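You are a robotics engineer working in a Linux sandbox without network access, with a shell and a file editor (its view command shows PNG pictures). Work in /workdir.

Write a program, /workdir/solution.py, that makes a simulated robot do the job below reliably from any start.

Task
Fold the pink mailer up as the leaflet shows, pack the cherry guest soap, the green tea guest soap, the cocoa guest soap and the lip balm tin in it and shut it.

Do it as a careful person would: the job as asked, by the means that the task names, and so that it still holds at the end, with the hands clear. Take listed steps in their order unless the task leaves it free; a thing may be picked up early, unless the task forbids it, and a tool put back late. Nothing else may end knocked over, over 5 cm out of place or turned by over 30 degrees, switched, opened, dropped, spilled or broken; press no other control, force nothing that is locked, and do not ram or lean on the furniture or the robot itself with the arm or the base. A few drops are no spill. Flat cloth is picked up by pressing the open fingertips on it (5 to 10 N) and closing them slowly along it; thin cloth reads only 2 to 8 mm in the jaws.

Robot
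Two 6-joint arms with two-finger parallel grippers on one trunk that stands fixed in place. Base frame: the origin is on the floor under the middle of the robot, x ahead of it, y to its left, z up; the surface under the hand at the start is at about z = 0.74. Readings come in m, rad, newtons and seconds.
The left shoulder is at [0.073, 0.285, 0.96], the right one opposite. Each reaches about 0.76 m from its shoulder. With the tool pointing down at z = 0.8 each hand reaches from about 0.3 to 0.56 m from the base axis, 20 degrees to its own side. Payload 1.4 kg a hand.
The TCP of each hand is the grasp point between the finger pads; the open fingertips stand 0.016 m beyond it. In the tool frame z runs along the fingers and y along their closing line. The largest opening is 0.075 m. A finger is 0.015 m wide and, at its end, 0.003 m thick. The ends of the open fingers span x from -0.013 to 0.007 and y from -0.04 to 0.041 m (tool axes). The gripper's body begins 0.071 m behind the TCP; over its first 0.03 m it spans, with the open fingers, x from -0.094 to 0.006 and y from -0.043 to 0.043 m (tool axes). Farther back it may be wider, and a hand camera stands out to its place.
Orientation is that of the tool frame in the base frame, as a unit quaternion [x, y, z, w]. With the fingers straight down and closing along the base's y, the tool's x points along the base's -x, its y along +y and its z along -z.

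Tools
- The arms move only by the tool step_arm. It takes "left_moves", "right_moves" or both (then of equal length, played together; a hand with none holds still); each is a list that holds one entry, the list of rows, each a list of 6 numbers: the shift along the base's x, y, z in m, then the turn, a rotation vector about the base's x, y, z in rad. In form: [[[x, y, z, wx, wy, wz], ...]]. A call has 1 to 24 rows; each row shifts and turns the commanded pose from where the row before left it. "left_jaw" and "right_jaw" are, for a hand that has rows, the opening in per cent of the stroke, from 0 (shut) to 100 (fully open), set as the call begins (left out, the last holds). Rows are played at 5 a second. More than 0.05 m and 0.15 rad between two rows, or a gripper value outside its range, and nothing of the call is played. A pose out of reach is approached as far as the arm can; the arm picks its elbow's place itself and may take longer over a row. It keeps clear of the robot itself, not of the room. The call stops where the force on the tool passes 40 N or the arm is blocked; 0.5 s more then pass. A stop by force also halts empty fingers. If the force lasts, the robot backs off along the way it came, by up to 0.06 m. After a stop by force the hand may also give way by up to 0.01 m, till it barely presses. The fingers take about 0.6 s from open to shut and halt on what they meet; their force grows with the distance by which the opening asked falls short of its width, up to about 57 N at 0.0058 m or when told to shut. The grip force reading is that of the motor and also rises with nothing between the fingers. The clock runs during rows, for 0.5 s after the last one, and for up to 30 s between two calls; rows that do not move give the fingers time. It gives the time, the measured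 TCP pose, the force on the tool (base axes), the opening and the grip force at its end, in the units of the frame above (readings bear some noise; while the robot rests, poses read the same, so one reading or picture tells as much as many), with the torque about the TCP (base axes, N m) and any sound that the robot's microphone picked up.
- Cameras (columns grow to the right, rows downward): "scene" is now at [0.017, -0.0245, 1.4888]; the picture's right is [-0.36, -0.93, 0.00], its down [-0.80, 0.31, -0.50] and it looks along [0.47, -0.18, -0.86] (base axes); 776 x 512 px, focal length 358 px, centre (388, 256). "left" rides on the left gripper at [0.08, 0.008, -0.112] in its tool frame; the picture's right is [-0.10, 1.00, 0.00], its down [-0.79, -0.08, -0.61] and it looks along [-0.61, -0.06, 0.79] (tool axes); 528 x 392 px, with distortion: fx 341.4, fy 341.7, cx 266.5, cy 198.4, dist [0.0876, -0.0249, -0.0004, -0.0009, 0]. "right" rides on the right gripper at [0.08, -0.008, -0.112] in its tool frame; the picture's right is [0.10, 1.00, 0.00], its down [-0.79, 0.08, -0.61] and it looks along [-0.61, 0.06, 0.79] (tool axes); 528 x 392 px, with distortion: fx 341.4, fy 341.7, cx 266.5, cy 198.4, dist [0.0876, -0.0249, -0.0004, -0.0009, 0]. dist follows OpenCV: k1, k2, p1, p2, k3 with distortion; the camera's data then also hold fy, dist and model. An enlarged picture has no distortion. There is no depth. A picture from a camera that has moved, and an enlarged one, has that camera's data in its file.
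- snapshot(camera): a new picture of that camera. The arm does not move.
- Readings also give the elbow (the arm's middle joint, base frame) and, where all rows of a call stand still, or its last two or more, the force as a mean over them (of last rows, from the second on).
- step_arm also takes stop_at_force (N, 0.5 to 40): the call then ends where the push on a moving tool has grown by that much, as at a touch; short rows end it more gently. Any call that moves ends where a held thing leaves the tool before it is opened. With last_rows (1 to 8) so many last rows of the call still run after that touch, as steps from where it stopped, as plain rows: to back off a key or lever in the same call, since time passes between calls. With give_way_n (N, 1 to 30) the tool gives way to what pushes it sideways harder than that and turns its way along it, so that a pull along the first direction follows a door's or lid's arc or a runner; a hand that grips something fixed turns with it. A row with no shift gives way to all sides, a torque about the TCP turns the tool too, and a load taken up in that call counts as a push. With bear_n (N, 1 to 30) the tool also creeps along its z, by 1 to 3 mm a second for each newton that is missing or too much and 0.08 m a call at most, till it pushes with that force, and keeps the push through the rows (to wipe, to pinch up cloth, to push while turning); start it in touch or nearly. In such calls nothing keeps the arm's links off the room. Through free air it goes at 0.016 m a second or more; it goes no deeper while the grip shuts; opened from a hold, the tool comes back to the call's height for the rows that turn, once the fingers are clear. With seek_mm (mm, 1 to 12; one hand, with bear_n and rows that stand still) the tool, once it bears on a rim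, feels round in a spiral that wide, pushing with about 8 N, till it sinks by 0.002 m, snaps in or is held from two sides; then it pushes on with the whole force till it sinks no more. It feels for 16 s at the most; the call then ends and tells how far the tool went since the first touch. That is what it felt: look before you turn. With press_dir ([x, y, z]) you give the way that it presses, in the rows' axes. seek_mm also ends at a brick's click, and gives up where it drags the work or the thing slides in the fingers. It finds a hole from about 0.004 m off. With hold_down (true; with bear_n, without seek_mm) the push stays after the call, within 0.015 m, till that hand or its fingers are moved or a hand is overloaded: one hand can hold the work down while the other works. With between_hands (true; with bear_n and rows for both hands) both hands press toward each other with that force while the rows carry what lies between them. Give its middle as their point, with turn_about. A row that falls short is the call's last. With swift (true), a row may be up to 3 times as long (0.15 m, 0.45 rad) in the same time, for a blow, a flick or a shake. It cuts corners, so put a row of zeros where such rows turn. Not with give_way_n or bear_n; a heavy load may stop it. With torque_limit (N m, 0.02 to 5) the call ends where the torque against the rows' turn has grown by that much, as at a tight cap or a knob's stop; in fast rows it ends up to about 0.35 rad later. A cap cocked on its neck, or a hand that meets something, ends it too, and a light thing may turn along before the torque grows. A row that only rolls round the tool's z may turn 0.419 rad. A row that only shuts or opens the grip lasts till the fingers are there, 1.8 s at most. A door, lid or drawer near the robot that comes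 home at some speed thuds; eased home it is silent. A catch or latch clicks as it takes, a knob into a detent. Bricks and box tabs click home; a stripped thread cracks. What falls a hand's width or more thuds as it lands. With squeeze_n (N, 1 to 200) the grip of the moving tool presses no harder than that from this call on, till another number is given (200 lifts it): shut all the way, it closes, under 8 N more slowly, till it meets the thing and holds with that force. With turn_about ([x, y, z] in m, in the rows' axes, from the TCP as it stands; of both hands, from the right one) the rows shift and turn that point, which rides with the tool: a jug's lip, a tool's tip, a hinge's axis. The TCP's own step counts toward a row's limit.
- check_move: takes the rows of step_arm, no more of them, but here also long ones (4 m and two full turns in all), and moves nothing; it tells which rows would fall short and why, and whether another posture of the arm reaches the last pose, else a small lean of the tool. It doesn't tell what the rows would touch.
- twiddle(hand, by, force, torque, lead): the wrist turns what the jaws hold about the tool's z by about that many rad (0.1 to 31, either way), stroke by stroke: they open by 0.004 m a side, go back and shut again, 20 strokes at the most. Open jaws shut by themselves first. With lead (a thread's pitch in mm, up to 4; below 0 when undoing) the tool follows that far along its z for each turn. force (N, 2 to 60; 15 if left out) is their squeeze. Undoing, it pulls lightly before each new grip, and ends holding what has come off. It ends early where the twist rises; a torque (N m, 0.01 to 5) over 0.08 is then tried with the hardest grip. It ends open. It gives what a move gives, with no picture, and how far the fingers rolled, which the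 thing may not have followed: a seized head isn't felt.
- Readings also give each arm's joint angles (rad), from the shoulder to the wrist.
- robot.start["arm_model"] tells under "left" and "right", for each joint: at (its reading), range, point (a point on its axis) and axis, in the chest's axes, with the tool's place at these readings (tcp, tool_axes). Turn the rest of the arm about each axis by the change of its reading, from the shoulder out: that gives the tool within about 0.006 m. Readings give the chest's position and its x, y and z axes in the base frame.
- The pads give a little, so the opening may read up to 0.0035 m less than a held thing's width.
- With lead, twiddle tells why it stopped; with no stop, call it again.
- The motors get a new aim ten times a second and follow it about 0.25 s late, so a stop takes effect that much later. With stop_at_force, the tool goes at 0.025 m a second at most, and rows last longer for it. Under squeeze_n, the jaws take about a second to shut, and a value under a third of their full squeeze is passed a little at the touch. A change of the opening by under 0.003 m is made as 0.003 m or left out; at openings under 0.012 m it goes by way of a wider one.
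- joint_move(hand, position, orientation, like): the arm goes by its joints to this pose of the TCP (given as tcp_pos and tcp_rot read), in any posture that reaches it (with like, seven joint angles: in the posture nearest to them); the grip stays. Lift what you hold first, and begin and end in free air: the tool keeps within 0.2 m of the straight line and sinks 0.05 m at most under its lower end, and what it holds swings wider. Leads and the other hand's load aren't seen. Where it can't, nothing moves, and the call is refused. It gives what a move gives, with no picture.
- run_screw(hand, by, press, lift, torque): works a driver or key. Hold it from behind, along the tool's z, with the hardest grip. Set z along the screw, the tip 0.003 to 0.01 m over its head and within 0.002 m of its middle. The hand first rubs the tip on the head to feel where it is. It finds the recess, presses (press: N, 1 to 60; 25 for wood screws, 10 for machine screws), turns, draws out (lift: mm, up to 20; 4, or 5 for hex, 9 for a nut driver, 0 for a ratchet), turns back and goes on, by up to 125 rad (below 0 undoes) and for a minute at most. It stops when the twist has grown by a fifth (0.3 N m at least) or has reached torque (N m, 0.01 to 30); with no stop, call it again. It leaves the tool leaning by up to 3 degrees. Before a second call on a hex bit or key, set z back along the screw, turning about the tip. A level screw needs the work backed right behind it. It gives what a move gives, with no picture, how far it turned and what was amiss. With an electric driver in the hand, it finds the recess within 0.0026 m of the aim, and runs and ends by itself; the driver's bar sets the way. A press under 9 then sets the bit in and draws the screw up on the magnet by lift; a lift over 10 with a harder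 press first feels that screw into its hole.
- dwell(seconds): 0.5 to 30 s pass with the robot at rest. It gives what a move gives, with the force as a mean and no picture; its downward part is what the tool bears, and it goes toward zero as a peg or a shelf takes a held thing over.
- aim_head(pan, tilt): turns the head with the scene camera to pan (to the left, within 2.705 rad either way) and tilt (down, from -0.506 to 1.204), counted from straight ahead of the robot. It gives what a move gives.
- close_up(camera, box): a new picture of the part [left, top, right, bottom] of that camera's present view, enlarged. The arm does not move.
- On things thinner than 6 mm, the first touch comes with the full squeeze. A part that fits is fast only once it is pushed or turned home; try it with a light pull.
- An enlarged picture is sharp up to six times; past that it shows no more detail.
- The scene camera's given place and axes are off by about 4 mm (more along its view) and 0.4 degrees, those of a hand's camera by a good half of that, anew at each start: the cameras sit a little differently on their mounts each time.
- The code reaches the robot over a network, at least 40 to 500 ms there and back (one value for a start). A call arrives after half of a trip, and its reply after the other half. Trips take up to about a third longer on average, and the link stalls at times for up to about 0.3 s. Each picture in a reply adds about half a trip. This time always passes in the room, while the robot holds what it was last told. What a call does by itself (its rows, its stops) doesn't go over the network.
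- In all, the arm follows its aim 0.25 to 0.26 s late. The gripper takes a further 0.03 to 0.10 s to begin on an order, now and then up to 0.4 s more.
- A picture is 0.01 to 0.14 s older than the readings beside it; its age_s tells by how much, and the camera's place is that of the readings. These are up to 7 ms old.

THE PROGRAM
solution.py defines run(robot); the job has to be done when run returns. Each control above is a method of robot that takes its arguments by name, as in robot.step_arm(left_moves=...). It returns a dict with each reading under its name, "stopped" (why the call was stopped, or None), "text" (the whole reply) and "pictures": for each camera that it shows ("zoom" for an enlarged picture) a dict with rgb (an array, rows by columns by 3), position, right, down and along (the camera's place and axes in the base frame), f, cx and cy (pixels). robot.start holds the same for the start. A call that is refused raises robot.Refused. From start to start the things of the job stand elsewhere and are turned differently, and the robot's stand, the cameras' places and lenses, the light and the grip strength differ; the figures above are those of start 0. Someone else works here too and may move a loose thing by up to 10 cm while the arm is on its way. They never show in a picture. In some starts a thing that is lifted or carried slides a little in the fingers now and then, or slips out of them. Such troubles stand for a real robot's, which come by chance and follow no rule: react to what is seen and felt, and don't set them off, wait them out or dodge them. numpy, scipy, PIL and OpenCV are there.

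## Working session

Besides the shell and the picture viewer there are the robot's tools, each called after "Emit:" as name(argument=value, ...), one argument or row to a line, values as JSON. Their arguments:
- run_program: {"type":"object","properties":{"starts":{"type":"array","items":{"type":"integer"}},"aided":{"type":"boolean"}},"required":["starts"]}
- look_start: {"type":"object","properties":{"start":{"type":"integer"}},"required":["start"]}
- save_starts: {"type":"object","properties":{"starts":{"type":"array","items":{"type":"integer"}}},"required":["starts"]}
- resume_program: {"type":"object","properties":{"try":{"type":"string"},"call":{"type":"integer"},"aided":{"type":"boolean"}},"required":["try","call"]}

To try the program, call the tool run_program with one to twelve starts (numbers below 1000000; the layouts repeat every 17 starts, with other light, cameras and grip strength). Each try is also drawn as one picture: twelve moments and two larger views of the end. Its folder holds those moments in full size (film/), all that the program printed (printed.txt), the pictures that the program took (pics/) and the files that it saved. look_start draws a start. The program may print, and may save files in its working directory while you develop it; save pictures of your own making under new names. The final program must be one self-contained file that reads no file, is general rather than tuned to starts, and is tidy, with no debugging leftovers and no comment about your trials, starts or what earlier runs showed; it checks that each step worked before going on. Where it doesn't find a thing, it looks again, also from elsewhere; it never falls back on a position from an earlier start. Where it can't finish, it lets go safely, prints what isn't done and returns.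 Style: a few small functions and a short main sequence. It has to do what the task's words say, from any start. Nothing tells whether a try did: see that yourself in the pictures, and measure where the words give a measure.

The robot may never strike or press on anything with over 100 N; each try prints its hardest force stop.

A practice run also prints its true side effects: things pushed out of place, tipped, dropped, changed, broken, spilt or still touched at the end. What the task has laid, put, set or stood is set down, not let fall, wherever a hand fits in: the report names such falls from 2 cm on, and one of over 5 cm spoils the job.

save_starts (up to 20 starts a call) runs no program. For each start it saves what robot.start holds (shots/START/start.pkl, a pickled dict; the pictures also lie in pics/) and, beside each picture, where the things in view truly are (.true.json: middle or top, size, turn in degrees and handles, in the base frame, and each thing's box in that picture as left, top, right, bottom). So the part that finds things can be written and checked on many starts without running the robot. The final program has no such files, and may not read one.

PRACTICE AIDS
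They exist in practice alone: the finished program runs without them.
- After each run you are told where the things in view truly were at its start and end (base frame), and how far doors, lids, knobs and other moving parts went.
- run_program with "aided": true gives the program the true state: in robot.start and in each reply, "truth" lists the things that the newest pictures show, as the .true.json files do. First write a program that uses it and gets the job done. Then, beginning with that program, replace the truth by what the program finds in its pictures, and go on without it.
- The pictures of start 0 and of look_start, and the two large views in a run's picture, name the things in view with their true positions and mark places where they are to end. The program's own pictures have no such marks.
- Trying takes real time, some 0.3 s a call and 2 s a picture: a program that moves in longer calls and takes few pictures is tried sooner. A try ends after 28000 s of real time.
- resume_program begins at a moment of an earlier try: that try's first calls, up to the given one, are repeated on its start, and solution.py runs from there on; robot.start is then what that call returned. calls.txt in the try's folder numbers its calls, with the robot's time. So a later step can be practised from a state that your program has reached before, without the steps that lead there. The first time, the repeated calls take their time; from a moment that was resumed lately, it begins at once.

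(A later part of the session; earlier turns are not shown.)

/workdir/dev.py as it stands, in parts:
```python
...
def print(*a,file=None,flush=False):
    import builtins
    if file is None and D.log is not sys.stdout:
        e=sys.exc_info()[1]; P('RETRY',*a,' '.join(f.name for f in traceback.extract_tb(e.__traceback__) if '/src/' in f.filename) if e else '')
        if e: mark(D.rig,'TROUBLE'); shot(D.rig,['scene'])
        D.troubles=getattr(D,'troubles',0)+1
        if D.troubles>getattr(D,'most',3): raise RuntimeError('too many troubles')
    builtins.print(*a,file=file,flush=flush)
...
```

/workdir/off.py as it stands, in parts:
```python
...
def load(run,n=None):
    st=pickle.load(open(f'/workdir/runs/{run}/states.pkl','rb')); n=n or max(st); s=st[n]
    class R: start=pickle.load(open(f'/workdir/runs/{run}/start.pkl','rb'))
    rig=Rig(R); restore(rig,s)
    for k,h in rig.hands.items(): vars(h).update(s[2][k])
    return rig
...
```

```bash
cd /workdir; cat t5.out; cat > t8.py <<'E'
import pickle,numpy as np,collections
A=np.arange(-20,125,4.); D=pickle.load(open('t7.pkl','rb'))
def kind(d): return (d[2].replace('left_','').replace('right_',''),d[1][:-2] if d[1][-2]==' ' else d[1].strip())
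def ev(beta,cw,show=False):
    r=collections.defaultdict(list)
    for d in D:
        f,s,c=d[4].T; sc=(f-beta*s)+c*cw if beta is not None else c
        sc=np.convolve(np.pad(sc,1,'edge'),[.25,.5,.25],'valid')
        e=A[sc.argmax()]-d[3]; r[kind(d)].append(abs(e)>14)
        if show and abs(e)>14 and kind(d)[1]!='fold_ear': print(d[0],d[1],d[2],d[3],A[sc.argmax()],round(sc.max()-sc[abs(A-d[3])<9].max(),1))
    return r
ks=sorted({kind(d) for d in D}); print(ks)
for beta,cw in ((None,1),(.3,0),(.5,0),(.7,0),(.3,.01),(.5,.01),(.7,.01),(.5,.003),(.5,.03)):
    r=ev(beta,cw); print(beta,cw,*[f'{sum(r[k])}/{len(r[k])}' for k in ks])
ev(.5,.01,True)
E
python3 t8.py
```

```text
[('back_ear', 'fold_ear'), ('back_ear', 'prop_walls'), ('back_ear', 'raise_flap'), ('front_ear', 'fold_ear'), ('front_ear', 'prop_walls'), ('front_ear', 'raise_flap'), ('lid', 'shut_lid'), ('lid', 'take_stock'), ('tuck', 'shut_lid'), ('tuck', 'take_stock'), ('wing', 'fold_wing'), ('wing', 'shut_lid'), ('wing', 'take_stock')]
None 1 4/76 9/36 14/40 37/76 36/36 29/40 2/43 0/47 1/43 5/47 3/23 44/86 15/94
0.3 0 2/76 14/36 12/40 8/76 19/36 8/40 3/43 0/47 0/43 6/47 0/23 38/86 7/94
0.5 0 2/76 9/36 18/40 8/76 21/36 8/40 5/43 0/47 2/43 3/47 0/23 48/86 12/94
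0.7 0 3/76 7/36 27/40 9/76 23/36 10/40 22/43 4/47 5/43 3/47 1/23 56/86 22/94
0.3 0.01 2/76 10/36 12/40 9/76 19/36 8/40 3/43 0/47 0/43 4/47 0/23 37/86 6/94
0.5 0.01 2/76 8/36 15/40 8/76 21/36 8/40 4/43 0/47 2/43 4/47 0/23 42/86 11/94
0.7 0.01 3/76 5/36 19/40 9/76 23/36 10/40 5/43 0/47 3/43 3/47 0/23 44/86 13/94
0.5 0.003 2/76 8/36 15/40 7/76 21/36 8/40 4/43 0/47 2/43 3/47 0/23 42/86 11/94
0.5 0.03 3/76 7/36 14/40 8/76 21/36 8/40 4/43 0/47 2/43 5/47 0/23 40/86 11/94
141_start0:156 prop_walls r right_front_ear 91.7 -8.0 2.5
141_start13:159 prop_walls r right_front_ear 91.1 60.0 0.4
141_start13:174 prop_walls r right_front_ear 89.0 36.0 0.0
141_start13:174 prop_walls r right_back_ear 82.3 104.0 2.5
141_start13:425 shut_lid r left_wing 95.3 4.0 2.3
141_start13:425 shut_lid r right_wing 89.5 124.0 3.1
141_start13:428 shut_lid r left_wing 95.3 8.0 0.8
141_start13:428 shut_lid r right_wing 89.5 124.0 1.5
141_start13:446 shut_lid r left_wing 95.2 44.0 0.4
141_start13:455 take_stock  left_wing 95.2 116.0 2.9
141_start13:459 shut_lid r left_wing 95.2 72.0 0.0
141_start13:459 shut_lid r right_wing 89.5 72.0 8.6
141_start13:477 shut_lid r left_wing 95.2 44.0 0.2
141_start13:486 take_stock  left_wing 95.2 116.0 0.8
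141_start13:490 shut_lid r left_wing 95.2 64.0 0.0
141_start13:490 shut_lid r right_wing 89.5 64.0 12.7
141_start13:508 shut_lid r left_wing 95.1 64.0 0.0
141_start13:517 take_stock  left_wing 95.1 116.0 1.1
141_start13:521 shut_lid r left_wing 95.1 64.0 0.0
141_start13:521 shut_lid r right_wing 89.4 68.0 7.5
141_start13:539 shut_lid r left_wing 95.1 76.0 0.2
141_start15:141 prop_walls l left_front_ear 90.9 64.0 0.0
141_start2:176 prop_walls r right_front_ear 88.7 -8.0 0.5
141_start3:172 prop_walls r right_back_ear 87.2 124.0 1.0
141_start3:207 raise_flap l left_front_ear 86.4 124.0 1.1
141_start3:207 raise_flap l left_back_ear 86.8 124.0 3.6
141_start3:250 raise_flap r right_back_ear 86.2 124.0 8.5
141_start3:343 take_stock  left_wing 0.9 64.0 0.5
141_start3:366 raise_flap r right_front_ear 80.6 12.0 6.7
141_start3:366 raise_flap r right_back_ear 88.4 -20.0 33.9
141_start5:174 prop_walls r right_back_ear 89.5 124.0 1.6
141_start5:188 prop_walls r right_back_ear 86.0 120.0 1.9
141_start5:222 raise_flap l left_back_ear 84.9 32.0 7.3
141_start5:266 raise_flap l left_front_ear 89.9 68.0 0.6
141_start5:266 raise_flap l left_back_ear 89.6 32.0 10.1
141_start5:305 raise_flap r right_front_ear 81.9 96.0 3.0
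141_start5:305 raise_flap r right_back_ear 89.5 32.0 11.8
141_start5:386 raise_flap r right_front_ear 86.3 64.0 3.2
141_start5:386 raise_flap r right_back_ear 81.2 0.0 4.9
141_start8:197 prop_walls r right_front_ear 88.3 -20.0 0.0
141_start8:447 shut_lid r left_wing 92.0 8.0 2.1
141_start8:447 shut_lid r right_wing 94.0 124.0 0.8
141_start8:450 shut_lid r left_wing 92.0 12.0 0.3
141_start8:450 shut_lid r right_wing 94.0 124.0 0.6
141_start8:482 shut_lid r left_wing 92.0 52.0 0.0
141_start8:482 shut_lid r right_wing 94.0 76.0 6.0
141_start8:500 shut_lid r left_wing 91.9 76.0 0.0
141_start8:500 shut_lid r right_wing 94.0 60.0 8.9
141_start8:509 take_stock  right_wing 94.0 124.0 0.9
141_start8:513 shut_lid r left_wing 91.9 52.0 0.0
141_start8:513 shut_lid r right_wing 94.0 64.0 10.4
141_start8:531 shut_lid r left_wing 91.9 68.0 0.1
141_start8:531 shut_lid r right_wing 93.6 124.0 2.1
141_start8:540 take_stock  right_wing 93.6 124.0 0.8
141_start8:544 shut_lid r left_wing 91.9 52.0 0.0
141_start8:544 shut_lid r right_wing 93.6 124.0 7.0
142_start0:165 prop_walls r right_front_ear 91.0 -12.0 0.6
142_start0:165 prop_walls r right_back_ear 85.7 -8.0 0.0
142_start0:485 shut_lid r lid 90.9 120.0 9.0
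142_start0:485 shut_lid r left_wing 89.1 68.0 0.2
142_start1:170 prop_walls r right_front_ear 91.8 -20.0 0.3
142_start1:185 prop_walls r right_front_ear 90.4 -20.0 0.0
142_start1:185 prop_walls r right_back_ear 86.4 112.0 1.6
142_start1:453 shut_lid l left_wing 87.2 120.0 0.5
142_start10:136 prop_walls r right_front_ear 89.0 -4.0 4.3
142_start10:151 prop_walls r right_front_ear 90.3 0.0 1.2
142_start10:437 shut_lid r lid 90.9 124.0 9.0
142_start10:437 shut_lid r left_wing 89.1 68.0 0.1
142_start10:437 shut_lid r right_wing 89.1 104.0 0.8
142_start11:149 prop_walls r right_front_ear 89.2 16.0 0.8
142_start11:441 shut_lid r lid 90.9 124.0 13.4
142_start11:441 shut_lid r left_wing 89.1 104.0 0.4
142_start12:220 prop_walls r right_front_ear -0.0 -20.0 0.0
142_start12:234 prop_walls r right_front_ear 88.8 -20.0 0.0
142_start12:319 raise_flap r right_front_ear 89.8 -20.0 4.6
142_start12:319 raise_flap r right_back_ear 88.6 124.0 6.2
142_start14:151 prop_walls r right_front_ear 87.1 124.0 1.5
142_start14:151 prop_walls r right_back_ear 90.5 124.0 11.4
142_start14:166 prop_walls r right_front_ear 90.3 76.0 0.4
142_start14:206 raise_flap l left_back_ear 93.1 32.0 9.6
142_start14:248 raise_flap r right_front_ear 85.3 100.0 3.2
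142_start14:248 raise_flap r right_back_ear 90.5 32.0 14.6
142_start14:445 shut_lid r right_wing 83.3 124.0 5.9
142_start15:148 prop_walls l left_front_ear 91.3 64.0 0.0
142_start15:162 prop_walls l left_front_ear 87.6 52.0 0.0
142_start15:195 raise_flap r right_back_ear 92.5 36.0 0.7
142_start15:457 shut_lid r right_wing 88.1 -20.0 0.0
142_start15:460 shut_lid r right_wing 88.1 -4.0 0.0
142_start15:481 shut_lid r lid 90.9 124.0 9.5
142_start15:481 shut_lid r right_wing 89.1 108.0 1.0
142_start16:166 prop_walls r right_front_ear 90.5 -8.0 2.9
142_start16:490 shut_lid r right_wing 83.1 -20.0 0.0
142_start16:510 shut_lid r tuck 90.7 112.0 0.4
142_start16:516 take_stock  tuck 90.7 120.0 12.3
142_start16:516 take_stock  right_wing 89.0 60.0 0.2
142_start16:520 shut_lid r right_wing 89.0 52.0 0.0
142_start16:529 shut_lid r tuck 90.6 112.0 0.6
142_start6:251 raise_flap l left_back_ear 88.9 32.0 13.0
142_start6:285 raise_flap l left_back_ear 88.8 32.0 20.1
142_start7:181 prop_walls r right_front_ear 90.1 24.0 2.5
142_start7:181 prop_walls r right_back_ear 84.3 64.0 0.8
142_start7:471 shut_lid r left_wing 88.3 64.0 0.0
142_start7:501 shut_lid r left_wing 88.3 64.0 0.0
142_start7:530 shut_lid r left_wing 88.3 60.0 0.0
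142_start9:199 prop_walls r right_front_ear 88.8 124.0 0.5
142_start9:233 raise_flap l left_back_ear 88.0 124.0 8.9
142_start9:275 raise_flap r right_front_ear 82.9 -8.0 9.3
142_start9:275 raise_flap r right_back_ear 88.9 124.0 0.8
142_start9:466 take_stock  right_wing 0.9 -20.0 0.0
142_start9:474 take_stock  right_wing 0.9 -20.0 0.0
142_start9:482 take_stock  right_wing 0.9 -20.0 0.0
142_start9:498 take_stock  tuck -0.7 16.0 1.3
142_start9:498 take_stock  right_wing 0.9 -20.0 0.0
142_start9:507 take_stock  tuck -1.1 24.0 29.3
142_start9:512 take_stock  tuck -1.0 20.0 45.3
```

```bash
cd /workdir; cat t5.out; for s in 0 1 7 10 11 14 15 16; do echo "## $s $(head -1 runs/142_start$s/log.txt)"; awk '/=== .* shut_lid/{n++} n==1&&/shut_lid /{print}' runs/142_start$s/log.txt | grep -v === | sed 's/close_box\/shut_lid//' | cut -c1-100; done
```

```text
cherry soap
  found
  112
  lowest visible
  (0.63, 'I', np.True_, '141_start8/372')
  (0.64, 'I', np.True_, '42_start11/359')
  (0.74, 'I', np.True_, '142_start0/458')
  (0.74, 'I', np.True_, '42_start11/367')
  (0.75, 'I', np.True_, '41_start13/359')
  (0.76, 'I', np.True_, '142_start9/483')
  (0.77, 'I', np.True_, '142_start7/366')
  (0.77, 'I', np.True_, '142_start9/476')
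 median
  0.875
  missed though visible
  (0.22, 'I', np.True_, '142_start0/423', '[-134 62]')
  (0.2, 'I', np.True_, '42_start14/389', '[-145 51]')
  (0.13, 'I', np.True_, '42_start16/412', '[-61 29]')
  (0.79, 'I', np.True_, '42_start16/447', '[30 38]')
  (0.19, 'I', np.True_, '142_start9/443', '[-201 162]')
  worst false
  (0.32, 'I', np.False_, '141_start8/440', '[9 52]')
  (0.34, 'I', np.False_, '42_start10/396', '[50 41]')
  (0.38, 'I', np.False_, '142_start1/426', '[43 40]')
  (0.4, 'I', np.False_, '142_start9/465', '[57 48]')
  (0.46, 'I', np.False_, '42_start16/434', '[47 42]')
  (0.79, 'I', np.True_, '42_start16/447', '[30 38]')
green tea soap
  found
  131
  lowest visible
  (0.84, 'I', np.True_, '142_start9/415')
  (0.85, 'I', np.True_, '142_start9/502')
  (0.86, 'I', np.True_, '142_start7/435')
  (0.87, 'I', np.True_, '142_start9/539')
  (0.88, 'I', np.True_, '42_start16/395')
  (0.9, 'B', np.True_, '142_start9/383')
  (0.91, 'I', np.True_, '142_start9/479')
  (0.92, 'B', np.True_, '142_start0/339')
 median
  0.95
  missed though visible
  (0.24, 'I', np.True_, '42_start10/396', '[26 -49]')
  (0.25, 'I', np.True_, '42_start15/440', '[18 -46]')
  (0.33, 'I', np.True_, '142_start9/465', '[-20 -3]')
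  worst false
  (0.32, 'I', np.False_, '142_start9/474', '[-27 -45]')
  (0.33, 'I', np.False_, '42_start15/431', '[-12 0]')
  (0.33, 'I', np.True_, '142_start9/465', '[-20 -3]')
  (0.76, 'I', np.False_, '42_start10/409', '[-37 15]')
  (0.77, 'I', np.False_, '142_start7/437', '[-36 11]')
  (0.99, 'B', np.False_, '41_start13/352', '[-80 213]')
cocoa soap
  found
  107
  lowest visible
  (0.59, 'I', np.True_, '142_start0/458')
  (0.64, 'I', np.True_, '42_start10/405')
  (0.68, 'I', np.True_, '42_start12/476')
  (0.69, 'I', np.True_, '141_start8/425')
  (0.69, 'I', np.True_, '141_start8/432')
  (0.7, 'B', np.True_, '42_start15/403')
  (0.7, 'I', np.True_, '142_start7/431')
  (0.7, 'I', np.True_, '41_start13/390')
 median
  0.88
  missed though visible
  (0.17, 'B', np.True_, '142_start0/370', '[-126 35]')
  (0.55, 'B', np.True_, '42_start14/346', '[53 -298]')
  worst false
  (0.29, 'B', np.False_, '142_start9/385', '[193 343]')
  (0.42, 'I', np.False_, '41_start13/417', '[40 -57]')
  (0.43, 'B', np.False_, '142_start9/415', '[153 -333]')
  (0.49, 'I', np.False_, '142_start0/407', '[180 -307]')
  (0.49, 'I', np.False_, '142_start0/410', '[180 -305]')
  (0.55, 'B', np.True_, '42_start14/346', '[53 -298]')
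340.78964734077454
## 0 BEND 114
466  r[52 0 232]P[1 0 -2]w46.2/0 
467  r[46 -1 207]P[1 0 -4]w54.1/0 L=6 T=67
468  r[31 -1 181]P[1 -0 -5]w42.9/0 L=10 T=105
469  r[9 -0 164]P[1 -0 -5]w42.9/0 L=23 T=109
470  r[-12 0 144]P[2 -0 -4]w42.9/0 L=35 T=107
471  r[-25 1 127]P[2 -0 -4]w42.6/1 rw=88 L=43 lw=88
472  r[-35 1 113]P[2 -0 -5]w39.9/2 L=53 T=103
473  r[-40 1 105]P[2 -1 -3]w35.6/4 L=60
474  r[-43 1 97]P[0 0 0]w32.0/2 L=66 STOP stopped in row 2 (right hand): the held thing left the too
475  l[-185 393 190]P[-0 0 -1] r[-44 1 96]P[2 -0 -3]w31.7/2 
476  r[-46 2 81]P[1 0 -5]w38.9/0 L=75 T=101
477  r[-61 1 92]P[0 -0 -0]w60.1/0 
478  r[-66 -2 78]P[0 0 -4]w60.1/0 L=78 T=99
479  r[-69 -2 59]P[-0 0 -5]w60.1/0 rw=89 L=90 lw=89 T=90
480  r[-70 -1 56]P[-2 0 -12]w60.1/1 
481  r[-70 -1 56]P[-2 0 -12]w60.1/2 
## 1 BEND 114
454  l[52 1 231]P[0 0 -1]w46.0/0 
455  l[47 -0 203]P[0 -0 -4]w54.1/0 L=6 T=76
456  l[31 -0 180]P[1 -0 -5]w43.0/0 L=12 T=104
457  l[10 -0 165]P[1 -0 -5]w43.0/0 L=23 T=106
458  l[-6 -1 147]P[0 -0 -4]w43.0/0 L=27 T=111
459  l[-8 -2 141]P[-1 -0 -6]w43.2/2 rt=93 T=118
460  l[-31 -0 113]P[1 -0 -4]w40.7/2 L=51 rw=88 T=108
461  l[-37 0 105]P[0 0 0]w35.4/4 L=59 STOP stopped in row 2 (left hand): the held thing left the too
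462  l[-38 0 103]P[1 -0 -3]w35.4/4 r[-140 343 186]P[1 0 3] 
463  l[-41 -0 96]P[0 0 0]w32.4/5 L=65 STOP stopped in row 2 (left hand): the held thing left the too
464  l[-42 -0 94]P[0 0 -2]w32.4/5 r[-140 343 186]P[1 0 3] 
465  l[-44 1 81]P[0 0 -4]w39.6/0 lw=89 L=74 T=101
466  l[-61 -1 92]P[0 0 -1]w59.6/0 ri=87
467  l[-65 -3 78]P[-0 0 -3]w59.6/0 L=79 T=99
468  l[-68 -3 57]P[-1 1 -4]w59.6/0 L=91 T=89
469  l[-69 -3 55]P[-2 1 -12]w59.8/1 
470  l[-69 -3 55]P[-2 1 -12]w59.8/1 
## 7 BEND 114
441  r[51 -1 232]P[2 0 -3]w46.0/0 
442  r[48 -2 207]P[1 0 -5]w54.1/0 L=6 T=72
443  r[34 -2 184]P[1 0 -5]w43.0/0 L=10 T=104
444  r[8 -2 165]P[2 0 -6]w43.0/0 L=24 T=108
445  r[-12 -0 144]P[2 0 -5]w43.0/0 L=33 lw=86
446  r[-23 -0 129]P[1 0 -3]w43.0/2 rw=88 L=42 lw=88
447  r[-37 0 107]P[2 0 -3]w40.3/2 L=58 T=102
448  r[-39 1 101]P[1 -0 -3]w36.8/3 L=63 T=98 M[396 -47 -8 0]
449  r[-39 0 104]P[0 0 0]w32.4/4 F=91 T=99 STOP stopped in row 2 (right hand): the held thing left t
450  l[-151 376 187]P[0 0 3] r[-40 0 102]P[2 -0 -7]w32.4/4 
451  r[-47 1 77]P[1 0 -3]w39.8/0 L=79 T=62 M[400 -48 -8 0] cherr[429 -3 752 263 0] green[378 -36 752
452  r[-55 -0 94]P[-1 0 -1]w59.8/1 L=69
453  r[-62 -1 78]P[-1 -0 -3]w59.8/0 L=79
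454  r[-64 -1 66]P[-1 0 -7]w59.8/1 rw=89 L=86 lw=89 T=53
455  r[-65 -2 63]P[-2 0 -15]w59.8/1 T=43
456  r[-65 -2 63]P[-2 0 -15]w59.8/2 T=41
RETRY Trouble: the lid does not stay shut. attempt close_box shut_lid require
## 10 BEND 124
416  r[50 -1 233]P[2 0 -3]w45.9/0 
417  r[45 -1 206]P[1 0 -4]w53.9/0 L=7 T=69
418  r[31 -2 182]P[1 0 -4]w42.8/0 L=11 T=103
419  r[15 -0 158]P[-0 0 -2]w40.0/0 L=15 T=122
420  r[4 -0 147]P[0 0 0]w40.3/1 L=23 T=125 STOP stopped in row 3 (right hand): the held thing left t
421  l[-150 382 188]P[-0 0 -0] r[2 -1 145]P[-1 0 -3]w39.7/3 
422  r[-15 -1 126]P[0 0 -3]w39.7/2 rw=87 L=38 lw=87
423  r[-25 -0 113]P[0 0 0]w37.2/3 L=50 T=122 STOP stopped in row 2 (right hand): the held thing left
424  l[-150 381 188]P[-0 0 -0] r[-28 -1 109]P[1 0 -3]w37.2/3 L=52
425  r[-32 -0 101]P[0 -0 -2]w33.8/4 L=60 T=124 M[392 -51 -8 0]
426  r[-34 -1 95]P[0 0 0]w32.5/4 rw=88 L=64 T=126 lw=88 STOP stopped in row 2 (right hand): the held
427  l[-150 381 188]P[-0 0 -1] r[-36 -1 94]P[-1 0 -2]w32.5/5 
428  r[-43 1 82]P[0 0 -4]w37.8/4 L=73 T=106
429  r[-62 1 91]P[-1 0 1]w59.8/0 L=71 T=102
430  r[-67 -1 79]P[0 0 -5]w59.8/0 L=78 T=99
431  r[-69 -1 58]P[-1 0 -4]w60.1/1 L=91 T=89
432  r[-70 -1 56]P[-2 0 -12]w60.1/1 
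433  r[-70 -1 56]P[-2 0 -12]w60.1/1 
## 11 BEND 124
420  r[49 3 227]P[1 -0 -2]w46.1/0 
421  r[44 2 204]P[2 -0 -4]w53.9/0 L=6 T=74
422  r[27 1 176]P[1 -0 -4]w42.8/0 L=12 T=108
423  r[10 1 155]P[2 -0 -5]w39.9/0 L=18 T=119
424  r[1 1 145]P[0 0 0]w37.9/3 L=26 T=123 STOP stopped in row 3 (right hand): the held thing left th
425  l[-121 355 188]P[0 0 2] r[-2 0 142]P[1 -0 -5]w38.1/3 L=28
426  r[-15 1 127]P[1 -0 -4]w38.1/3 rw=87 L=39 lw=87 T=120
427  r[-29 2 107]P[0 0 0]w36.3/4 L=56 T=116 STOP stopped in row 3 (right hand): the held thing left 
428  l[-120 356 189]P[0 0 -0] r[-30 2 106]P[1 -0 -2]w36.1/4 
429  r[-33 1 98]P[0 0 0]w32.9/4 L=63 T=118 STOP stopped in row 2 (right hand): the held thing left t
430  l[-120 356 189]P[0 0 -0] r[-34 1 97]P[0 -0 -2]w32.9/4 
431  r[-37 1 93]P[-1 -0 -2]w33.0/5 L=65
432  r[-44 2 80]P[0 0 -4]w39.1/0 rw=89 L=74 lw=89 T=101
433  r[-63 1 92]P[-0 0 0]w60.1/0 
434  r[-67 -1 81]P[0 0 -4]w60.1/0 L=77
435  r[-70 -2 59]P[-0 1 -4]w60.1/1 L=90 T=90
436  r[-71 -2 55]P[-2 1 -11]w60.2/1 
437  r[-71 -2 55]P[-2 1 -11]w60.2/1 
## 14 BEND 124
446  r[46 7 232]P[2 -1 -5]w46.0/0 L=-1 T=55
447  r[38 7 203]P[2 -1 -6]w54.1/0 T=87
448  r[29 6 178]P[1 -1 -6]w43.2/0 L=2 T=109
449  r[23 5 175]P[1 -1 -12]w40.4/2 L=4
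450  r[12 6 170]P[1 -1 -17]w40.5/2 L=10 T=112
451  r[-18 5 126]P[1 -0 -7]w40.2/0 L=0 T=78
452  r[-34 3 102]P[2 0 -4]w37.2/0 T=65
453  r[-41 4 93]P[2 -0 -4]w34.2/0 
454  r[-49 4 87]P[2 -0 -4]w34.2/0 
455  r[-50 7 72]P[1 0 -4]w39.1/0 
456  r[-65 4 87]P[-0 -0 -1]w60.1/0 
457  r[-71 4 71]P[-0 -0 -2]w60.1/0 
458  r[-76 5 52]P[-0 -0 -4]w60.1/0 
459  r[-88 10 34]P[-0 -0 -3]w60.1/0 
460  r[-89 10 33]P[-0 -0 -3]w60.1/0 
## 15 BEND 124
461  r[54 -1 231]P[1 0 -3]w45.9/0 
462  r[48 -2 206]P[1 0 -5]w53.9/0 L=6 T=73
463  r[35 -2 182]P[1 0 -5]w42.8/0 L=10 T=106
464  r[17 -1 159]P[0 0 -4]w40.0/0 B=91 L=15 T=121
465  r[6 -1 145]P[0 0 0]w37.5/2 L=23 T=129 STOP stopped in row 3 (right hand): the held thing left t
466  l[-152 373 190]P[-0 0 -0] r[4 -2 144]P[-1 0 -3]w38.1/3 
467  r[-8 -2 133]P[-1 0 -4]w38.1/3 lw=86 L=32
468  r[-26 -1 109]P[0 0 -3]w38.1/4 lw=88 L=52 T=122
469  r[-30 -1 101]P[0 0 0]w32.9/4 L=59 T=128 M[384 -50 -10 0] STOP stopped in row 2 (right hand): th
470  l[-152 373 190]P[-0 0 0] r[-31 -1 100]P[-0 0 -2]w32.9/4 
471  r[-34 -1 95]P[-2 -0 -1]w32.9/5 L=63
472  r[-42 -0 81]P[-0 1 -4]w39.7/3 L=73 T=107
473  r[-60 2 91]P[-1 -0 1]w59.8/0 L=70 T=102
474  r[-65 -0 78]P[-0 -0 -4]w59.8/0 L=78 T=99
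475  r[-68 -0 59]P[-1 0 -4]w59.8/1 L=90 T=90
476  r[-68 0 57]P[-2 0 -12]w59.8/1 
477  r[-68 0 57]P[-2 0 -12]w59.8/1 
## 16 BEND 124
491  r[51 0 234]P[4 -0 -5]w46.0/0 
492  r[46 -1 209]P[3 -0 -8]w54.0/0 L=6 T=62
493  r[32 -1 184]P[3 -0 -6]w42.9/0 L=11 T=97
494  r[11 -1 164]P[3 -0 -8]w39.8/0 L=22 T=110
495  r[-4 0 146]P[3 -0 -7]w40.3/2 L=28 T=114
496  r[-18 0 129]P[2 -0 -6]w37.2/2 L=40 rw=87 T=115
497  r[-32 1 111]P[3 -0 -5]w37.8/3 L=54 T=109
498  r[-35 0 103]P[0 0 0]w33.5/4 lw=-15 L=60 T=112 STOP stopped in row 2 (right hand): the held thin
499  l[-191 377 186]P[0 0 3] r[-36 1 98]P[1 -0 -3]w33.5/4 lw=-17 L=63 T=110
500  r[-40 0 93]P[0 -0 -2]w33.7/4 lw=-20 L=66 T=108
501  r[-42 1 83]P[0 0 -4]w38.7/0 lw=-24 L=72 T=102
502  r[-59 1 92]P[-1 0 1]w59.8/0 lw=-22 L=70
503  r[-64 -1 80]P[-0 0 -4]w59.8/0 lw=-26 L=76 rw=89 T=100
504  r[-67 -0 61]P[-1 0 -4]w59.8/1 L=88 T=91
505  r[-68 -0 59]P[-2 0 -13]w60.1/1 
506  r[-67 -0 59]P[-2 0 -13]w60.1/1 
RETRY Trouble: the lid does not stay shut. attempt close_box shut_lid require
```

```bash
cd /workdir; sed -n '/=== 417 TROUBLE/,/=== .* shut_lid/p' runs/142_start16/log.txt | cut -c1-190; for s in 0 1 7 10 11 14 15; do echo "## $s"; awk '/=== .* fold_wing/{print p; n++} /hold_tuck/{p=$0} n&&/push_round/&&/w=/{print} /=== .* fold_tuck/{exit}' runs/142_start$s/log.txt | cut -c1-130; done
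```

```text
=== 417 TROUBLE t=717 real=1815
419 let_go/withdraw l[53 -23 216]P[-0 0 0]w40.0/0 
420 let_go/withdraw l[52 -23 216]P[0 -0 -0]w40.0/0 
421 let_go/withdraw l[46 -21 265]P[-5 8 4]w40.0/0 
   LAG 0.17
=== 423 take_stock t=726 real=1827
426 track  352/0.86 moved [-0 -1 -0] err [-1.1 -1.2  0.7] lw-2(1) L0(1) rw84(83) T4(2) 
   choose r hold_tuck/take 3.3 22>-68 [7 42 147 55 99]
431 track  258/0.88 moved [0 0 0] err [-0.7 -0.9  0.8]  
432 hold_tuck/take r[59 -23 231]P[2 -2 -7]w45.5/0 
433 hold_tuck/take r[58 -23 231]P[2 -2 -7]w2.1/55 L=1 T=7 M[392 -71 -15 0]
434 close_box/hold_tuck r[53 -22 229]P[1 -0 -10]w2.0/55 L=3 T=4
=== 434 fold_wing left t=740 real=1849
   sweep l 50>-80 50>-80 50>-80 50>-80 50>-80 50>-80 50>-80 50>-80 50>-80 60>-80 60>-80 60>-80 [31 214 80 11 45]
437 track  247/0.89 moved [2 -0 -1] err [-0.9 -1.3  0.1]  
438 fold_wing/push_round l[32 72 105]P[-3 -1 0] B=91 lw=-21 T=2
439 fold_wing/push_round l[32 72 105]P[-3 -1 0] 
440 fold_wing/push_round l[16 143 152]P[-4 4 3] lw=-3
443 track  261/0.81 moved [0 0 -0] err [-0.7 -0.1 -0. ] lw36(-3) T7(2) 
   sweep l 60>-60 60>-60 60>-60 60>-60 60>-60 60>-60 60>-60 60>-60 60>-60 60>-60 60>-60 60>-60 [35 163 90 12 37]
446 track  209/0.78 moved [0 -1 -0] err [-0.6 -0.7 -0.2] lw36(-3) T7(2) 
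447 fold_wing/push_round l[31 63 114]P[-1 -1 -3] lw=-13
448 fold_wing/push_round l[31 63 114]P[-1 -1 -2] 
449 fold_wing/push_round l[-0 136 149]P[-5 4 -0] lw=-3
452 track  246/0.71 moved [-1 0 1] err [-1.5 -0.3  0.6] lw46(-3) T7(2) 
   sweep l 60>-60 60>-60 60>-60 60>-60 60>-60 60>-60 60>-60 60>-60 60>-60 60>-60 60>-60 60>-60 [25 161 89 11 34]
455 track  226/0.78 moved [1 0 -1] err [-0.3 -0.1  0. ] lw47(-3) T7(2) 
456 fold_wing/push_round l[39 59 116]P[-1 -0 -3] lw=-11
457 fold_wing/push_round l[39 59 116]P[-1 -0 -3] 
458 fold_wing/push_round l[-3 129 149]P[-4 4 -0] lw=-3
461 track  242/0.72 moved [-1 -0 1] err [-1.5 -0.3  0.7] lw48(-3) 
RETRY Trouble: the left wing does not stay in. attempt close_box fold_wing
=== 461 TROUBLE t=791 real=2054
464 clear_hands/press_down r[43 -22 228]P[2 -1 -15]w2.0/55 L=6
=== 464 take_stock t=796 real=2070
467 track  374/0.85 moved [1 -1 -1] err [-0.7 -1.   0. ] lw-4(-3) L6(6) rw84(83) T3(1) 
469 close_box/hold_tuck r[46 -22 229]P[2 -1 -11]w2.0/55 
=== 469 fold_wing left t=802 real=2093
   sweep l 50>-80 50>-80 50>-80 50>-80 50>-80 50>-80 50>-80 50>-80 50>-80 60>-80 60>-80 60>-80 [30 216 81 11 45]
472 track  236/0.87 moved [0 0 -0] err [-0.4 -1.  -0.1] T7(1) 
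473 fold_wing/push_round l[33 70 112]P[-2 -1 -0] lw=-29
474 fold_wing/push_round l[34 70 112]P[-2 -1 -0] 
475 fold_wing/push_round l[16 143 153]P[-4 4 3] lw=-10
478 track  270/0.68 moved [-0 1 0] err [-0.5 -0.3  0. ] lw79(-10) T7(1) 
480 close_box/hold_tuck r[40 -22 229]P[2 -1 -13]w2.0/55 
=== 480 fold_tuck right t=823 real=2174
481 close_box/fold_tuck r[6 -20 186]P[1 -1 -1]w2.0/55 T=85
482 close_box/fold_tuck r[6 -20 186]P[1 -1 -1]w2.1/55 
483 close_box/fold_tuck r[19 -25 213]P[1 -1 -1]w2.0/54 T=48 M[398 -68 -15 0] cherr[443 -28 752 252 0] green[383 -52 752 248 0] cocoa[416 -119 752 76 0] lip b[362 -114 752 -4 0]
484 let_go/withdraw r[19 -25 213]P[1 -1 -0]w2.0/55 
485 let_go/withdraw r[18 -25 213]P[2 -1 -1]w40.0/0 L=1
486 let_go/withdraw r[-22 -7 242]P[-1 -0 2]w40.0/0 
=== 486 shut_lid right t=836 real=2217
## 0
419 close_box/hold_tuck l[62 -23 224]P[0 -0 -9]w2.0/57 T=6
423 fold_wing/push_round r[36 64 125]P[1 -1 1] B=90 rw=146 T=4
424 fold_wing/push_round r[37 64 126]P[1 -0 1] rw=147
425 fold_wing/push_round r[34 144 175]P[-0 5 2] rw=85
441 close_box/hold_tuck r[53 -1 222]P[1 0 -8]w2.0/57 L=4 T=3
445 fold_wing/push_round l[32 64 125]P[3 -2 -0] lw=149 T=0
447 fold_wing/push_round l[20 144 169]P[-2 3 0] lw=86
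## 1
395 close_box/hold_tuck r[56 -19 220]P[-2 3 -6]w2.1/53 
399 fold_wing/push_round l[39 64 126]P[2 -2 1] lw=151 B=90 T=5
401 fold_wing/push_round l[34 142 176]P[0 2 0] lw=87
416 close_box/hold_tuck l[50 -24 223]P[-0 0 -8]w2.1/53 L=4 T=6
420 fold_wing/push_round r[25 68 123]P[6 -7 -2] L=5 rw=132 T=2
432 close_box/hold_tuck l[44 -25 222]P[0 0 -8]w2.1/52 
436 fold_wing/push_round r[26 67 123]P[4 -5 1] rw=138
438 fold_wing/push_round r[-4 116 162]P[1 0 3] rw=80
## 7
398 close_box/hold_tuck l[65 -21 219]P[0 0 -9]w2.1/60 
402 fold_wing/push_round r[38 64 129]P[2 -3 -1] rw=145 T=3
404 fold_wing/push_round r[29 143 174]P[-1 4 3] rw=84
419 close_box/hold_tuck r[56 -24 223]P[0 0 -8]w2.1/60 T=4
423 fold_wing/push_round l[32 65 127]P[3 -3 -0] B=91 L=3 lw=144 T=2
425 fold_wing/push_round l[21 146 169]P[-2 2 0] lw=84
## 10
372 close_box/hold_tuck l[66 -21 224]P[-0 -0 -9]w1.9/54 L=-0
376 fold_wing/push_round r[37 64 127]P[2 -1 1] B=90 rw=146 L=2 T=3
378 fold_wing/push_round r[37 144 179]P[-0 0 -0] rw=85
394 close_box/hold_tuck r[54 -22 224]P[-0 0 -8]w1.9/54 
398 fold_wing/push_round l[31 67 127]P[3 -4 -1] L=5 T=1 lw=144
400 fold_wing/push_round l[18 147 166]P[-1 1 0] lw=83 cherr[433 -17 752 266 0]
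## 11
377 close_box/hold_tuck l[60 -24 224]P[0 -0 -9]w2.0/59 T=4 M[385 -26 -7 0]
381 fold_wing/push_round r[39 64 123]P[-1 1 -0] rw=146 T=3
383 fold_wing/push_round r[34 143 174]P[-1 2 0] rw=85
398 close_box/hold_tuck r[50 -19 222]P[0 0 -8]w2.0/59 L=4 T=3
402 fold_wing/push_round l[30 65 125]P[3 -4 -1] B=91 lw=145 T=-0
404 fold_wing/push_round l[17 148 166]P[-1 -0 -1] lw=84
## 14
386 close_box/hold_tuck l[64 -24 225]P[0 -0 -9]w1.9/59 L=0
390 fold_wing/push_round r[32 67 125]P[4 -8 -3] B=90 rw=135 T=4
402 close_box/hold_tuck l[60 -23 224]P[1 -1 -9]w1.9/59 
406 fold_wing/push_round r[34 66 127]P[3 -6 -4] rw=135
408 fold_wing/push_round r[11 118 173]P[3 -4 -1] rw=83
423 close_box/hold_tuck r[59 -22 222]P[-1 1 -5]w2.1/60 
427 fold_wing/push_round l[37 65 127]P[3 -3 -0] T=5 lw=148
429 fold_wing/push_round l[24 146 169]P[-2 1 -0] lw=86
## 15
415 close_box/hold_tuck l[70 -21 224]P[-0 -1 -9]w1.9/51 
419 fold_wing/push_round r[41 65 128]P[1 -2 0] rw=152 T=3
421 fold_wing/push_round r[40 142 178]P[-1 2 1] rw=88
436 close_box/hold_tuck r[59 -23 223]P[-0 0 -8]w2.2/51 
440 fold_wing/push_round l[36 67 126]P[3 -4 -1] lw=138 L=2 T=5
442 fold_wing/push_round l[19 144 169]P[-1 2 1] lw=80
```

```bash
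cd /workdir; for s in 11 12 0 10; do echo "## $s"; awk '/=== .* lock/{p=1;print;next} /===/{p=0} p' runs/142_start$s/log.txt | sed 's/fold_side\///' | cut -c1-150; done; for d in runs/142_start*; do echo $d $(grep -c click $d/log.txt) $(grep LEFT $d/log.txt | grep -oE "'(left|right)_(top|inner|outer)': [0-9-]+" | tr -d "'" | sed 's/left_/l/;s/right_/r/' | tr '\n' ' '); done
```

```text
## 11
=== 205 lock left t=291 real=756
206 lock/press l[43 100 22]P[-1 2 -4]w9.0/12 
207 lock/press l[42 101 21]P[-1 2 -7]w9.0/12 
208 lock/press l[41 102 19]P[-0 3 -9]w9.0/13 
209 lock/press l[40 104 18]P[-0 3 -8]w9.0/13 li=112 lt=68
210 lock/press l[41 103 18]P[-0 3 -9]w9.0/13 
211 lock/press l[44 101 23]P[-1 1 -4]w9.0/13 li=111 lt=69
212 lock/press l[39 101 17]P[-1 3 -12]w15.1/0 li=103
   LAG 0.19
213 lock l[46 100 25]P[-1 1 1]w15.3/1 
214 lock l[46 101 25]P[-1 0 1]w8.5/37 li=111
215 lock/press l[44 101 23]P[-1 2 -5]w8.5/36 
216 lock/press l[43 101 21]P[-1 2 -7]w8.5/36 
217 lock/press l[41 103 19]P[-0 3 -9]w8.5/36 
   LAG 0.16
218 lock/press l[41 103 19]P[0 3 -9]w8.5/36 
219 lock/press l[41 103 19]P[-0 3 -10]w8.5/36 
   LAG 0.16
220 lock/press l[44 101 23]P[-1 1 -5]w8.5/36 
221 lock/press l[39 101 17]P[-0 2 -12]w14.7/0 li=103 lt=71
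   LAG 0.19
222 lock l[46 100 25]P[-1 1 1]w14.7/1 
223 lock l[46 101 25]P[-1 0 1]w10.2/4 lfe=90 li=110 lt=69
224 lock/press l[46 101 25]P[0 0 0]w9.8/2  STOP stopped in row 4 (left hand): the held thing left the tool; the commanded pose is now the measured one
225 lock/press l[44 101 23]P[-0 1 -5]w9.7/1 
226 lock/press l[43 102 21]P[-0 2 -8]w9.7/1 li=108 lt=72
227 lock/press l[41 103 18]P[0 3 -11]w9.7/2 li=100 lt=80 [click, click]
   LAG 0.17
228 lock/press l[40 101 17]P[-0 2 -13]w14.6/0 li=98
   LAG 0.21
229 lock l[47 100 24]P[-2 1 1]w14.6/0 
230 clamp_side l[46 101 24]P[-1 0 0]w8.5/59 
231 keep_hold/press_down l[43 101 21]P[0 1 -9]w8.5/60 lt=82
232 let_go/withdraw r[41 98 18]P[-1 -0 -0]w2.0/59 
233 let_go/withdraw r[41 96 18]P[-1 -0 0]w40.0/0 rbe=87 rfe=83
234 let_go/withdraw r[36 97 82]P[-3 0 4]w40.0/0 
=== 263 lock right t=396 real=1080
264 lock/press r[45 98 25]P[-1 1 -5]w9.1/12 
265 lock/press r[43 98 21]P[0 1 -10]w9.2/13 rt=80 ri=100 [click, click]
   LAG 0.17
266 lock/press r[36 99 13]P[-1 1 -12]w15.3/0 rt=91 ri=90
   LAG 0.21
267 lock r[43 100 22]P[-0 0 1]w15.3/0 
268 clamp_side r[43 100 22]P[-1 0 2]w8.5/60 
269 keep_hold/press_down r[40 99 18]P[-1 1 -8]w8.5/59 
270 let_go/withdraw l[46 101 24]P[-0 -0 -1]w8.5/59 
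271 let_go/withdraw l[46 100 25]P[0 -0 -1]w39.6/0 
272 let_go/withdraw l[44 104 92]P[-2 0 2]w39.6/0  M[414 -52 5 0]
## 12
=== 290 lock left t=484 real=1019
291 lock/press l[43 100 22]P[-1 2 -2]w8.6/24 
292 lock/press l[41 101 19]P[-1 3 -4]w8.6/24 
293 lock/press l[38 102 17]P[-1 3 -6]w8.6/24 
294 lock/press l[38 102 17]P[-1 4 -5]w8.6/24 lt=70 li=110
295 lock/press l[39 102 17]P[-1 3 -6]w8.6/24 
296 lock/press l[43 100 22]P[-1 1 -2]w8.6/25 
297 lock/press l[39 101 17]P[-1 3 -11]w14.8/0 lt=72 li=103
   LAG 0.22
298 lock l[46 99 26]P[0 0 -0]w14.8/1 
299 lock l[47 101 26]P[0 0 0]w9.0/25 li=110 STOP stopped in row 2 (left hand): the held thing left the tool; the commanded pose is now the measured on
300 lock l[47 101 26]P[0 -0 -0]w9.4/16 lt=70
301 lock/press l[44 101 23]P[-0 1 -5]w9.4/6 
302 lock/press l[43 101 21]P[-0 2 -8]w9.4/6 
303 lock/press l[41 103 19]P[-0 3 -10]w9.4/6 lt=73 li=107
   LAG 0.17
304 lock/press l[40 104 18]P[1 3 -10]w9.4/7 lt=78 li=102
   LAG 0.17
305 lock/press l[42 103 18]P[1 3 -11]w9.7/7 lt=80 li=100 [click, click]
   LAG 0.18
306 lock/press l[40 101 16]P[1 2 -14]w14.4/0 li=98
   LAG 0.21
307 lock l[47 100 25]P[1 -0 -2]w14.8/0 
308 clamp_side l[47 102 26]P[1 -1 -2]w8.6/57 lt=82
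309 keep_hold/press_down l[44 100 22]P[-0 1 -8]w8.6/57 
310 let_go/withdraw r[40 101 18]P[-0 -0 -0]w2.2/58 
311 let_go/withdraw r[40 100 18]P[0 -0 -0]w40.0/0 
312 let_go/withdraw r[35 102 84]P[-2 0 2]w40.0/0 
=== 340 lock right t=579 real=1334
341 lock/press r[44 98 25]P[1 1 -6]w9.0/23 
342 lock/press r[43 99 23]P[2 1 -11]w9.0/23 
343 lock/press r[42 99 22]P[3 1 -15]w9.0/23 ri=108
   LAG 0.19
344 lock/press r[42 100 22]P[3 1 -14]w9.0/23 
   LAG 0.18
345 lock/press r[42 99 21]P[3 1 -15]w9.0/23 
   LAG 0.19
346 lock/press r[45 99 24]P[2 0 -9]w9.0/24 ri=106
347 lock/press r[38 99 16]P[0 2 -13]w14.8/0 ri=90 [click, click]
   LAG 0.21
348 lock r[45 97 23]P[-1 1 1]w15.1/1 
349 clamp_side r[44 99 23]P[0 0 -0]w8.6/57 
350 keep_hold/press_down r[41 98 20]P[1 1 -9]w8.6/57 
351 let_go/withdraw l[42 103 25]P[-0 -0 -1]w8.6/57 
352 let_go/withdraw l[41 102 25]P[-0 -0 -1]w39.6/0 
353 let_go/withdraw l[39 105 93]P[-2 0 2]w39.6/0  M[401 -9 5 0]
## 0
=== 220 lock left t=322 real=794
221 lock/press l[44 101 23]P[1 1 -5]w8.9/26 
222 lock/press l[44 101 21]P[1 2 -8]w8.9/26 
223 lock/press l[42 104 18]P[1 2 -10]w8.9/26 
224 lock/press l[42 104 18]P[2 3 -10]w8.9/25 
225 lock/press l[43 104 18]P[1 2 -10]w8.9/26 
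226 lock/press l[45 101 23]P[0 1 -5]w8.9/26 
227 lock/press l[43 102 18]P[1 2 -14]w15.2/3 lt=72 li=102
228 lock/press l[43 102 18]P[1 2 -14]w15.2/2 
229 lock l[47 98 26]P[1 -0 -1]w14.9/1 
230 lock l[47 100 26]P[0 -0 -0]w9.2/5 lt=68 li=112 M[398 -181 -3 0]
231 lock/press l[47 101 24]P[1 1 -6]w9.2/5 lt=71 li=109
232 lock/press l[46 102 22]P[1 1 -9]w9.2/6 lt=73 li=107
233 lock/press l[46 103 20]P[2 2 -12]w9.6/6 lt=80 li=100 [click, click]
   STOPPED l q[55 52 91 -1 42 41] aim[54 59 96 10 36 41] ["left joints allow a turn about the tool's z of", 'stopped in row 7 (left hand)']
234 lock/press l[50 98 26]P[0 0 0]w14.5/0 lt=86 li=94 STOP stopped in row 7 (left hand): the arm was blocked; the commanded pose is now the measured o
235 lock/press l[47 99 21]P[1 1 -9]w14.5/0 
236 lock/press l[46 100 20]P[1 1 -13]w14.5/0 
237 lock l[49 98 25]P[0 0 -1]w14.5/0 
238 clamp_side l[49 100 25]P[-0 -0 -1]w8.9/57 lt=88
239 keep_hold/press_down l[47 100 21]P[0 1 -9]w8.9/57 
240 let_go/withdraw r[40 100 18]P[1 -0 -1]w2.0/58 
241 let_go/withdraw r[41 101 19]P[1 -1 -1]w39.9/0 rfe=88
242 let_go/withdraw r[33 101 83]P[-2 0 2]w39.9/0 
=== 270 lock right t=415 real=1117
271 lock/press r[44 97 23]P[-1 1 -4]w8.9/25 
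272 lock/press r[42 97 22]P[-0 1 -9]w8.9/25 
273 lock/press r[41 97 20]P[-0 1 -11]w8.9/25 
   LAG 0.20
274 lock/press r[42 97 20]P[-0 1 -10]w8.9/25 
   LAG 0.19
275 lock/press r[41 97 20]P[-0 1 -11]w8.9/26 
   LAG 0.20
276 lock/press r[44 98 24]P[-0 1 -6]w8.9/25 
277 lock/press r[38 95 16]P[-1 1 -12]w14.9/0 rt=91 ri=89 [click, click]
   LAG 0.22
278 lock r[45 98 23]P[-1 0 1]w14.9/0 
279 clamp_side r[45 99 23]P[-1 0 1]w8.6/57 
280 keep_hold/press_down r[43 97 20]P[-1 0 -7]w8.6/58 
281 let_go/withdraw l[44 101 24]P[0 0 -1]w8.6/58 
282 let_go/withdraw l[44 102 24]P[1 -0 -1]w39.6/0 
283 let_go/withdraw l[36 111 79]P[-1 -0 2]w39.6/0 
## 10
=== 207 lock left t=297 real=771
208 lock/press l[42 101 21]P[-1 2 -2]w8.7/29 
209 lock/press l[41 102 19]P[-1 3 -5]w8.7/29 
210 lock/press l[39 104 16]P[-1 4 -6]w8.7/29 
211 lock/press l[40 104 16]P[-1 4 -6]w8.7/29 
212 lock/press l[39 104 16]P[-0 4 -7]w8.7/29 lt=70 li=110
213 lock/press l[42 100 21]P[-1 2 -3]w8.7/29 
214 lock/press l[40 102 16]P[-1 3 -12]w14.9/1 lt=72 li=102
   LAG 0.19
215 lock l[46 99 25]P[-1 1 1]w14.9/1 
216 lock l[46 100 26]P[-0 0 -0]w9.3/4 lt=69 li=111
217 lock/press l[44 101 23]P[-0 1 -6]w9.3/5 
218 lock/press l[44 103 21]P[-1 2 -8]w9.3/4 lt=72 li=108
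219 lock/press l[42 105 17]P[-0 3 -10]w9.3/5 rfe=89 lt=80 li=100 [click, click]
   LAG 0.17
220 lock/press l[42 102 16]P[-1 3 -13]w15.2/0 lt=86 li=93
   LAG 0.21
221 lock l[47 99 25]P[-0 0 -1]w15.5/0 
222 clamp_side l[46 100 24]P[0 -0 -2]w8.7/54 
223 keep_hold/press_down l[44 101 21]P[-0 1 -8]w8.7/54 
224 let_go/withdraw r[39 102 17]P[-1 -0 0]w2.2/54 
225 let_go/withdraw r[39 102 17]P[-1 -0 0]w40.0/0 rfe=88
226 let_go/withdraw r[34 103 87]P[1 -0 -1]w40.0/0 
=== 254 lock right t=376 real=1016
255 lock/press r[36 100 19]P[-1 1 -3]w9.3/10 rt=81 ri=99 [click, click]
256 lock/press r[31 100 15]P[2 1 -17]w15.2/0 rt=90 ri=89
   LAG 0.23
257 lock r[38 100 21]P[-1 0 -0]w15.2/0 
258 clamp_side r[38 100 21]P[-1 0 0]w8.7/54 
259 keep_hold/press_down r[36 99 19]P[1 0 -11]w8.7/54 
260 let_go/withdraw l[44 102 24]P[-0 -0 -0]w8.7/55 
261 let_go/withdraw l[45 101 25]P[-1 0 -0]w39.7/0 
262 let_go/withdraw l[44 104 90]P[-2 1 2]w39.7/0 
runs/142_start0 2 rtop: 89 router: 90 rinner: 90 ltop: 87 linner: 92 louter: 90
runs/142_start1 2 linner: 89 ltop: 90 louter: 90 router: 90 rtop: 92 rinner: 87
runs/142_start10 2 router: 90 rtop: 90 rinner: 90 louter: 90 ltop: 86 linner: 93
runs/142_start11 2 rtop: 89 rinner: 90 router: 90 linner: 98 ltop: 81 louter: 90
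runs/142_start12 2
runs/142_start14 2 router: 90 rtop: 91 rinner: 89 louter: 90 ltop: 90 linner: 89
runs/142_start15 2 linner: 89 ltop: 90 louter: 90 router: 90 rtop: 90 rinner: 89
runs/142_start16 2
runs/142_start4 0
runs/142_start6 0
runs/142_start7 2
runs/142_start9 2
```

```bash
cd /workdir; grep -B14 -A12 'RETRY.*does not reach' runs/142_start1/log.txt | cut -c1-200; grep -h RETRY runs/142_start{0,1,10,11,14,15,12}/log.txt | cut -c1-150
```

```text
78 arrive/travel l[177 161 91]P[-0 -0 1] L=-2
80 track  411/0.81 moved [-1 0 -0] err [ 0.2  0.7 -0.5]  
81 stand_walls/raise_back_wall r[-85 55 81]P[-3 0 3]w2.3/53 F=23 ro=7 rt=3 M[476 20 29 22]
82 stand_walls/raise_back_wall l[190 81 75]P[-2 0 -1] lw=2 B=21
83 stand_walls/raise_back_wall r[-89 49 22]P[6 -2 -10]w2.3/53 F=46 ro=1 rt=1 lw=5 B=35 L=1 M[477 13 27 0]
=== 83 raise_front_wall right t=118 real=232
84 raise_back_wall/raise_front_wall r[-63 47 32]P[-1 -0 -4]w2.3/53 F=90 B=38 M[482 19 27 0]
85 raise_back_wall/raise_front_wall r[-61 47 32]P[0 -0 -5]w2.3/52 
86 raise_back_wall/pin_floor r[-67 47 27]P[0 -0 -2] F=45 B=31 M[492 17 30 4]
87 pin_floor/touch_down r[-65 46 18]P[0 -0 -0] 
88 pin_floor/touch_down r[-67 46 10]P[-0 -1 -5] B=33
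89 raise_back_wall/pin_floor r[-67 48 7]P[-2 -0 -12] B=38 M[493 17 30 0]
91 track  294/0.83 moved [21 -7 0] err [ 0.3  0.6 -0.2] F43(44) B40(38) 
92 stand_walls/raise_back_wall l[169 95 60]P[-3 -1 -2] 
RETRY Trouble: the left hand does not reach there. attempt fold_box stand_walls raise_back_wall do go play rows require
=== 92 TROUBLE t=128 real=260
94 let_go/withdraw l[170 95 61]P[1 -1 1] 
95 let_go/withdraw l[169 96 60]P[1 -1 1]w40.0/0 lw=7 B=44 M[497 16 28 0]
96 let_go/withdraw l[169 97 123]P[-0 0 0]w39.8/0 lw=4 B=54 L=5
97 park/travel l[-3 380 190]P[-0 0 -2]w40.0/0 B=17
98 clear_hands/press_down r[-93 33 27]P[14 -1 -21] 
99 let_go/withdraw r[-92 32 30]P[1 -0 -2] 
100 let_go/withdraw r[-92 32 30]P[2 -0 -2] 
101 let_go/withdraw r[-122 60 62]P[-3 1 3] 
102 park/travel r[-442 239 186]P[-0 0 3] lw=0
=== 102 take_stock t=143 real=281
103 view_from/travel l[-43 124 225]P[0 0 2]w40.0/0 L=-1
RETRY Trouble: the cocoa soap has slipped out. attempt pack_goods pack require
RETRY Trouble: the left hand does not reach there. attempt fold_box stand_walls raise_back_wall do go play rows require
RETRY Trouble: the right_wing does not fold. attempt close_box fold_wing push_round require
RETRY Trouble: the right_wing does not fold. attempt close_box fold_wing push_round require
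RETRY Trouble: the cherry soap has slipped out. attempt pack_goods pack require
RETRY Trouble: the cocoa soap has slipped out. attempt pack_goods pack require
RETRY Trouble: the mailer does not lie where it lay. attempt find_things survey require
RETRY Trouble: the lip balm tin is not where it was. attempt pack_goods pack pick require
RETRY Trouble: the lip balm tin is not where it was. attempt pack_goods pack pick require
RETRY Trouble: the lip balm tin is not where it was. attempt pack_goods pack pick require
```

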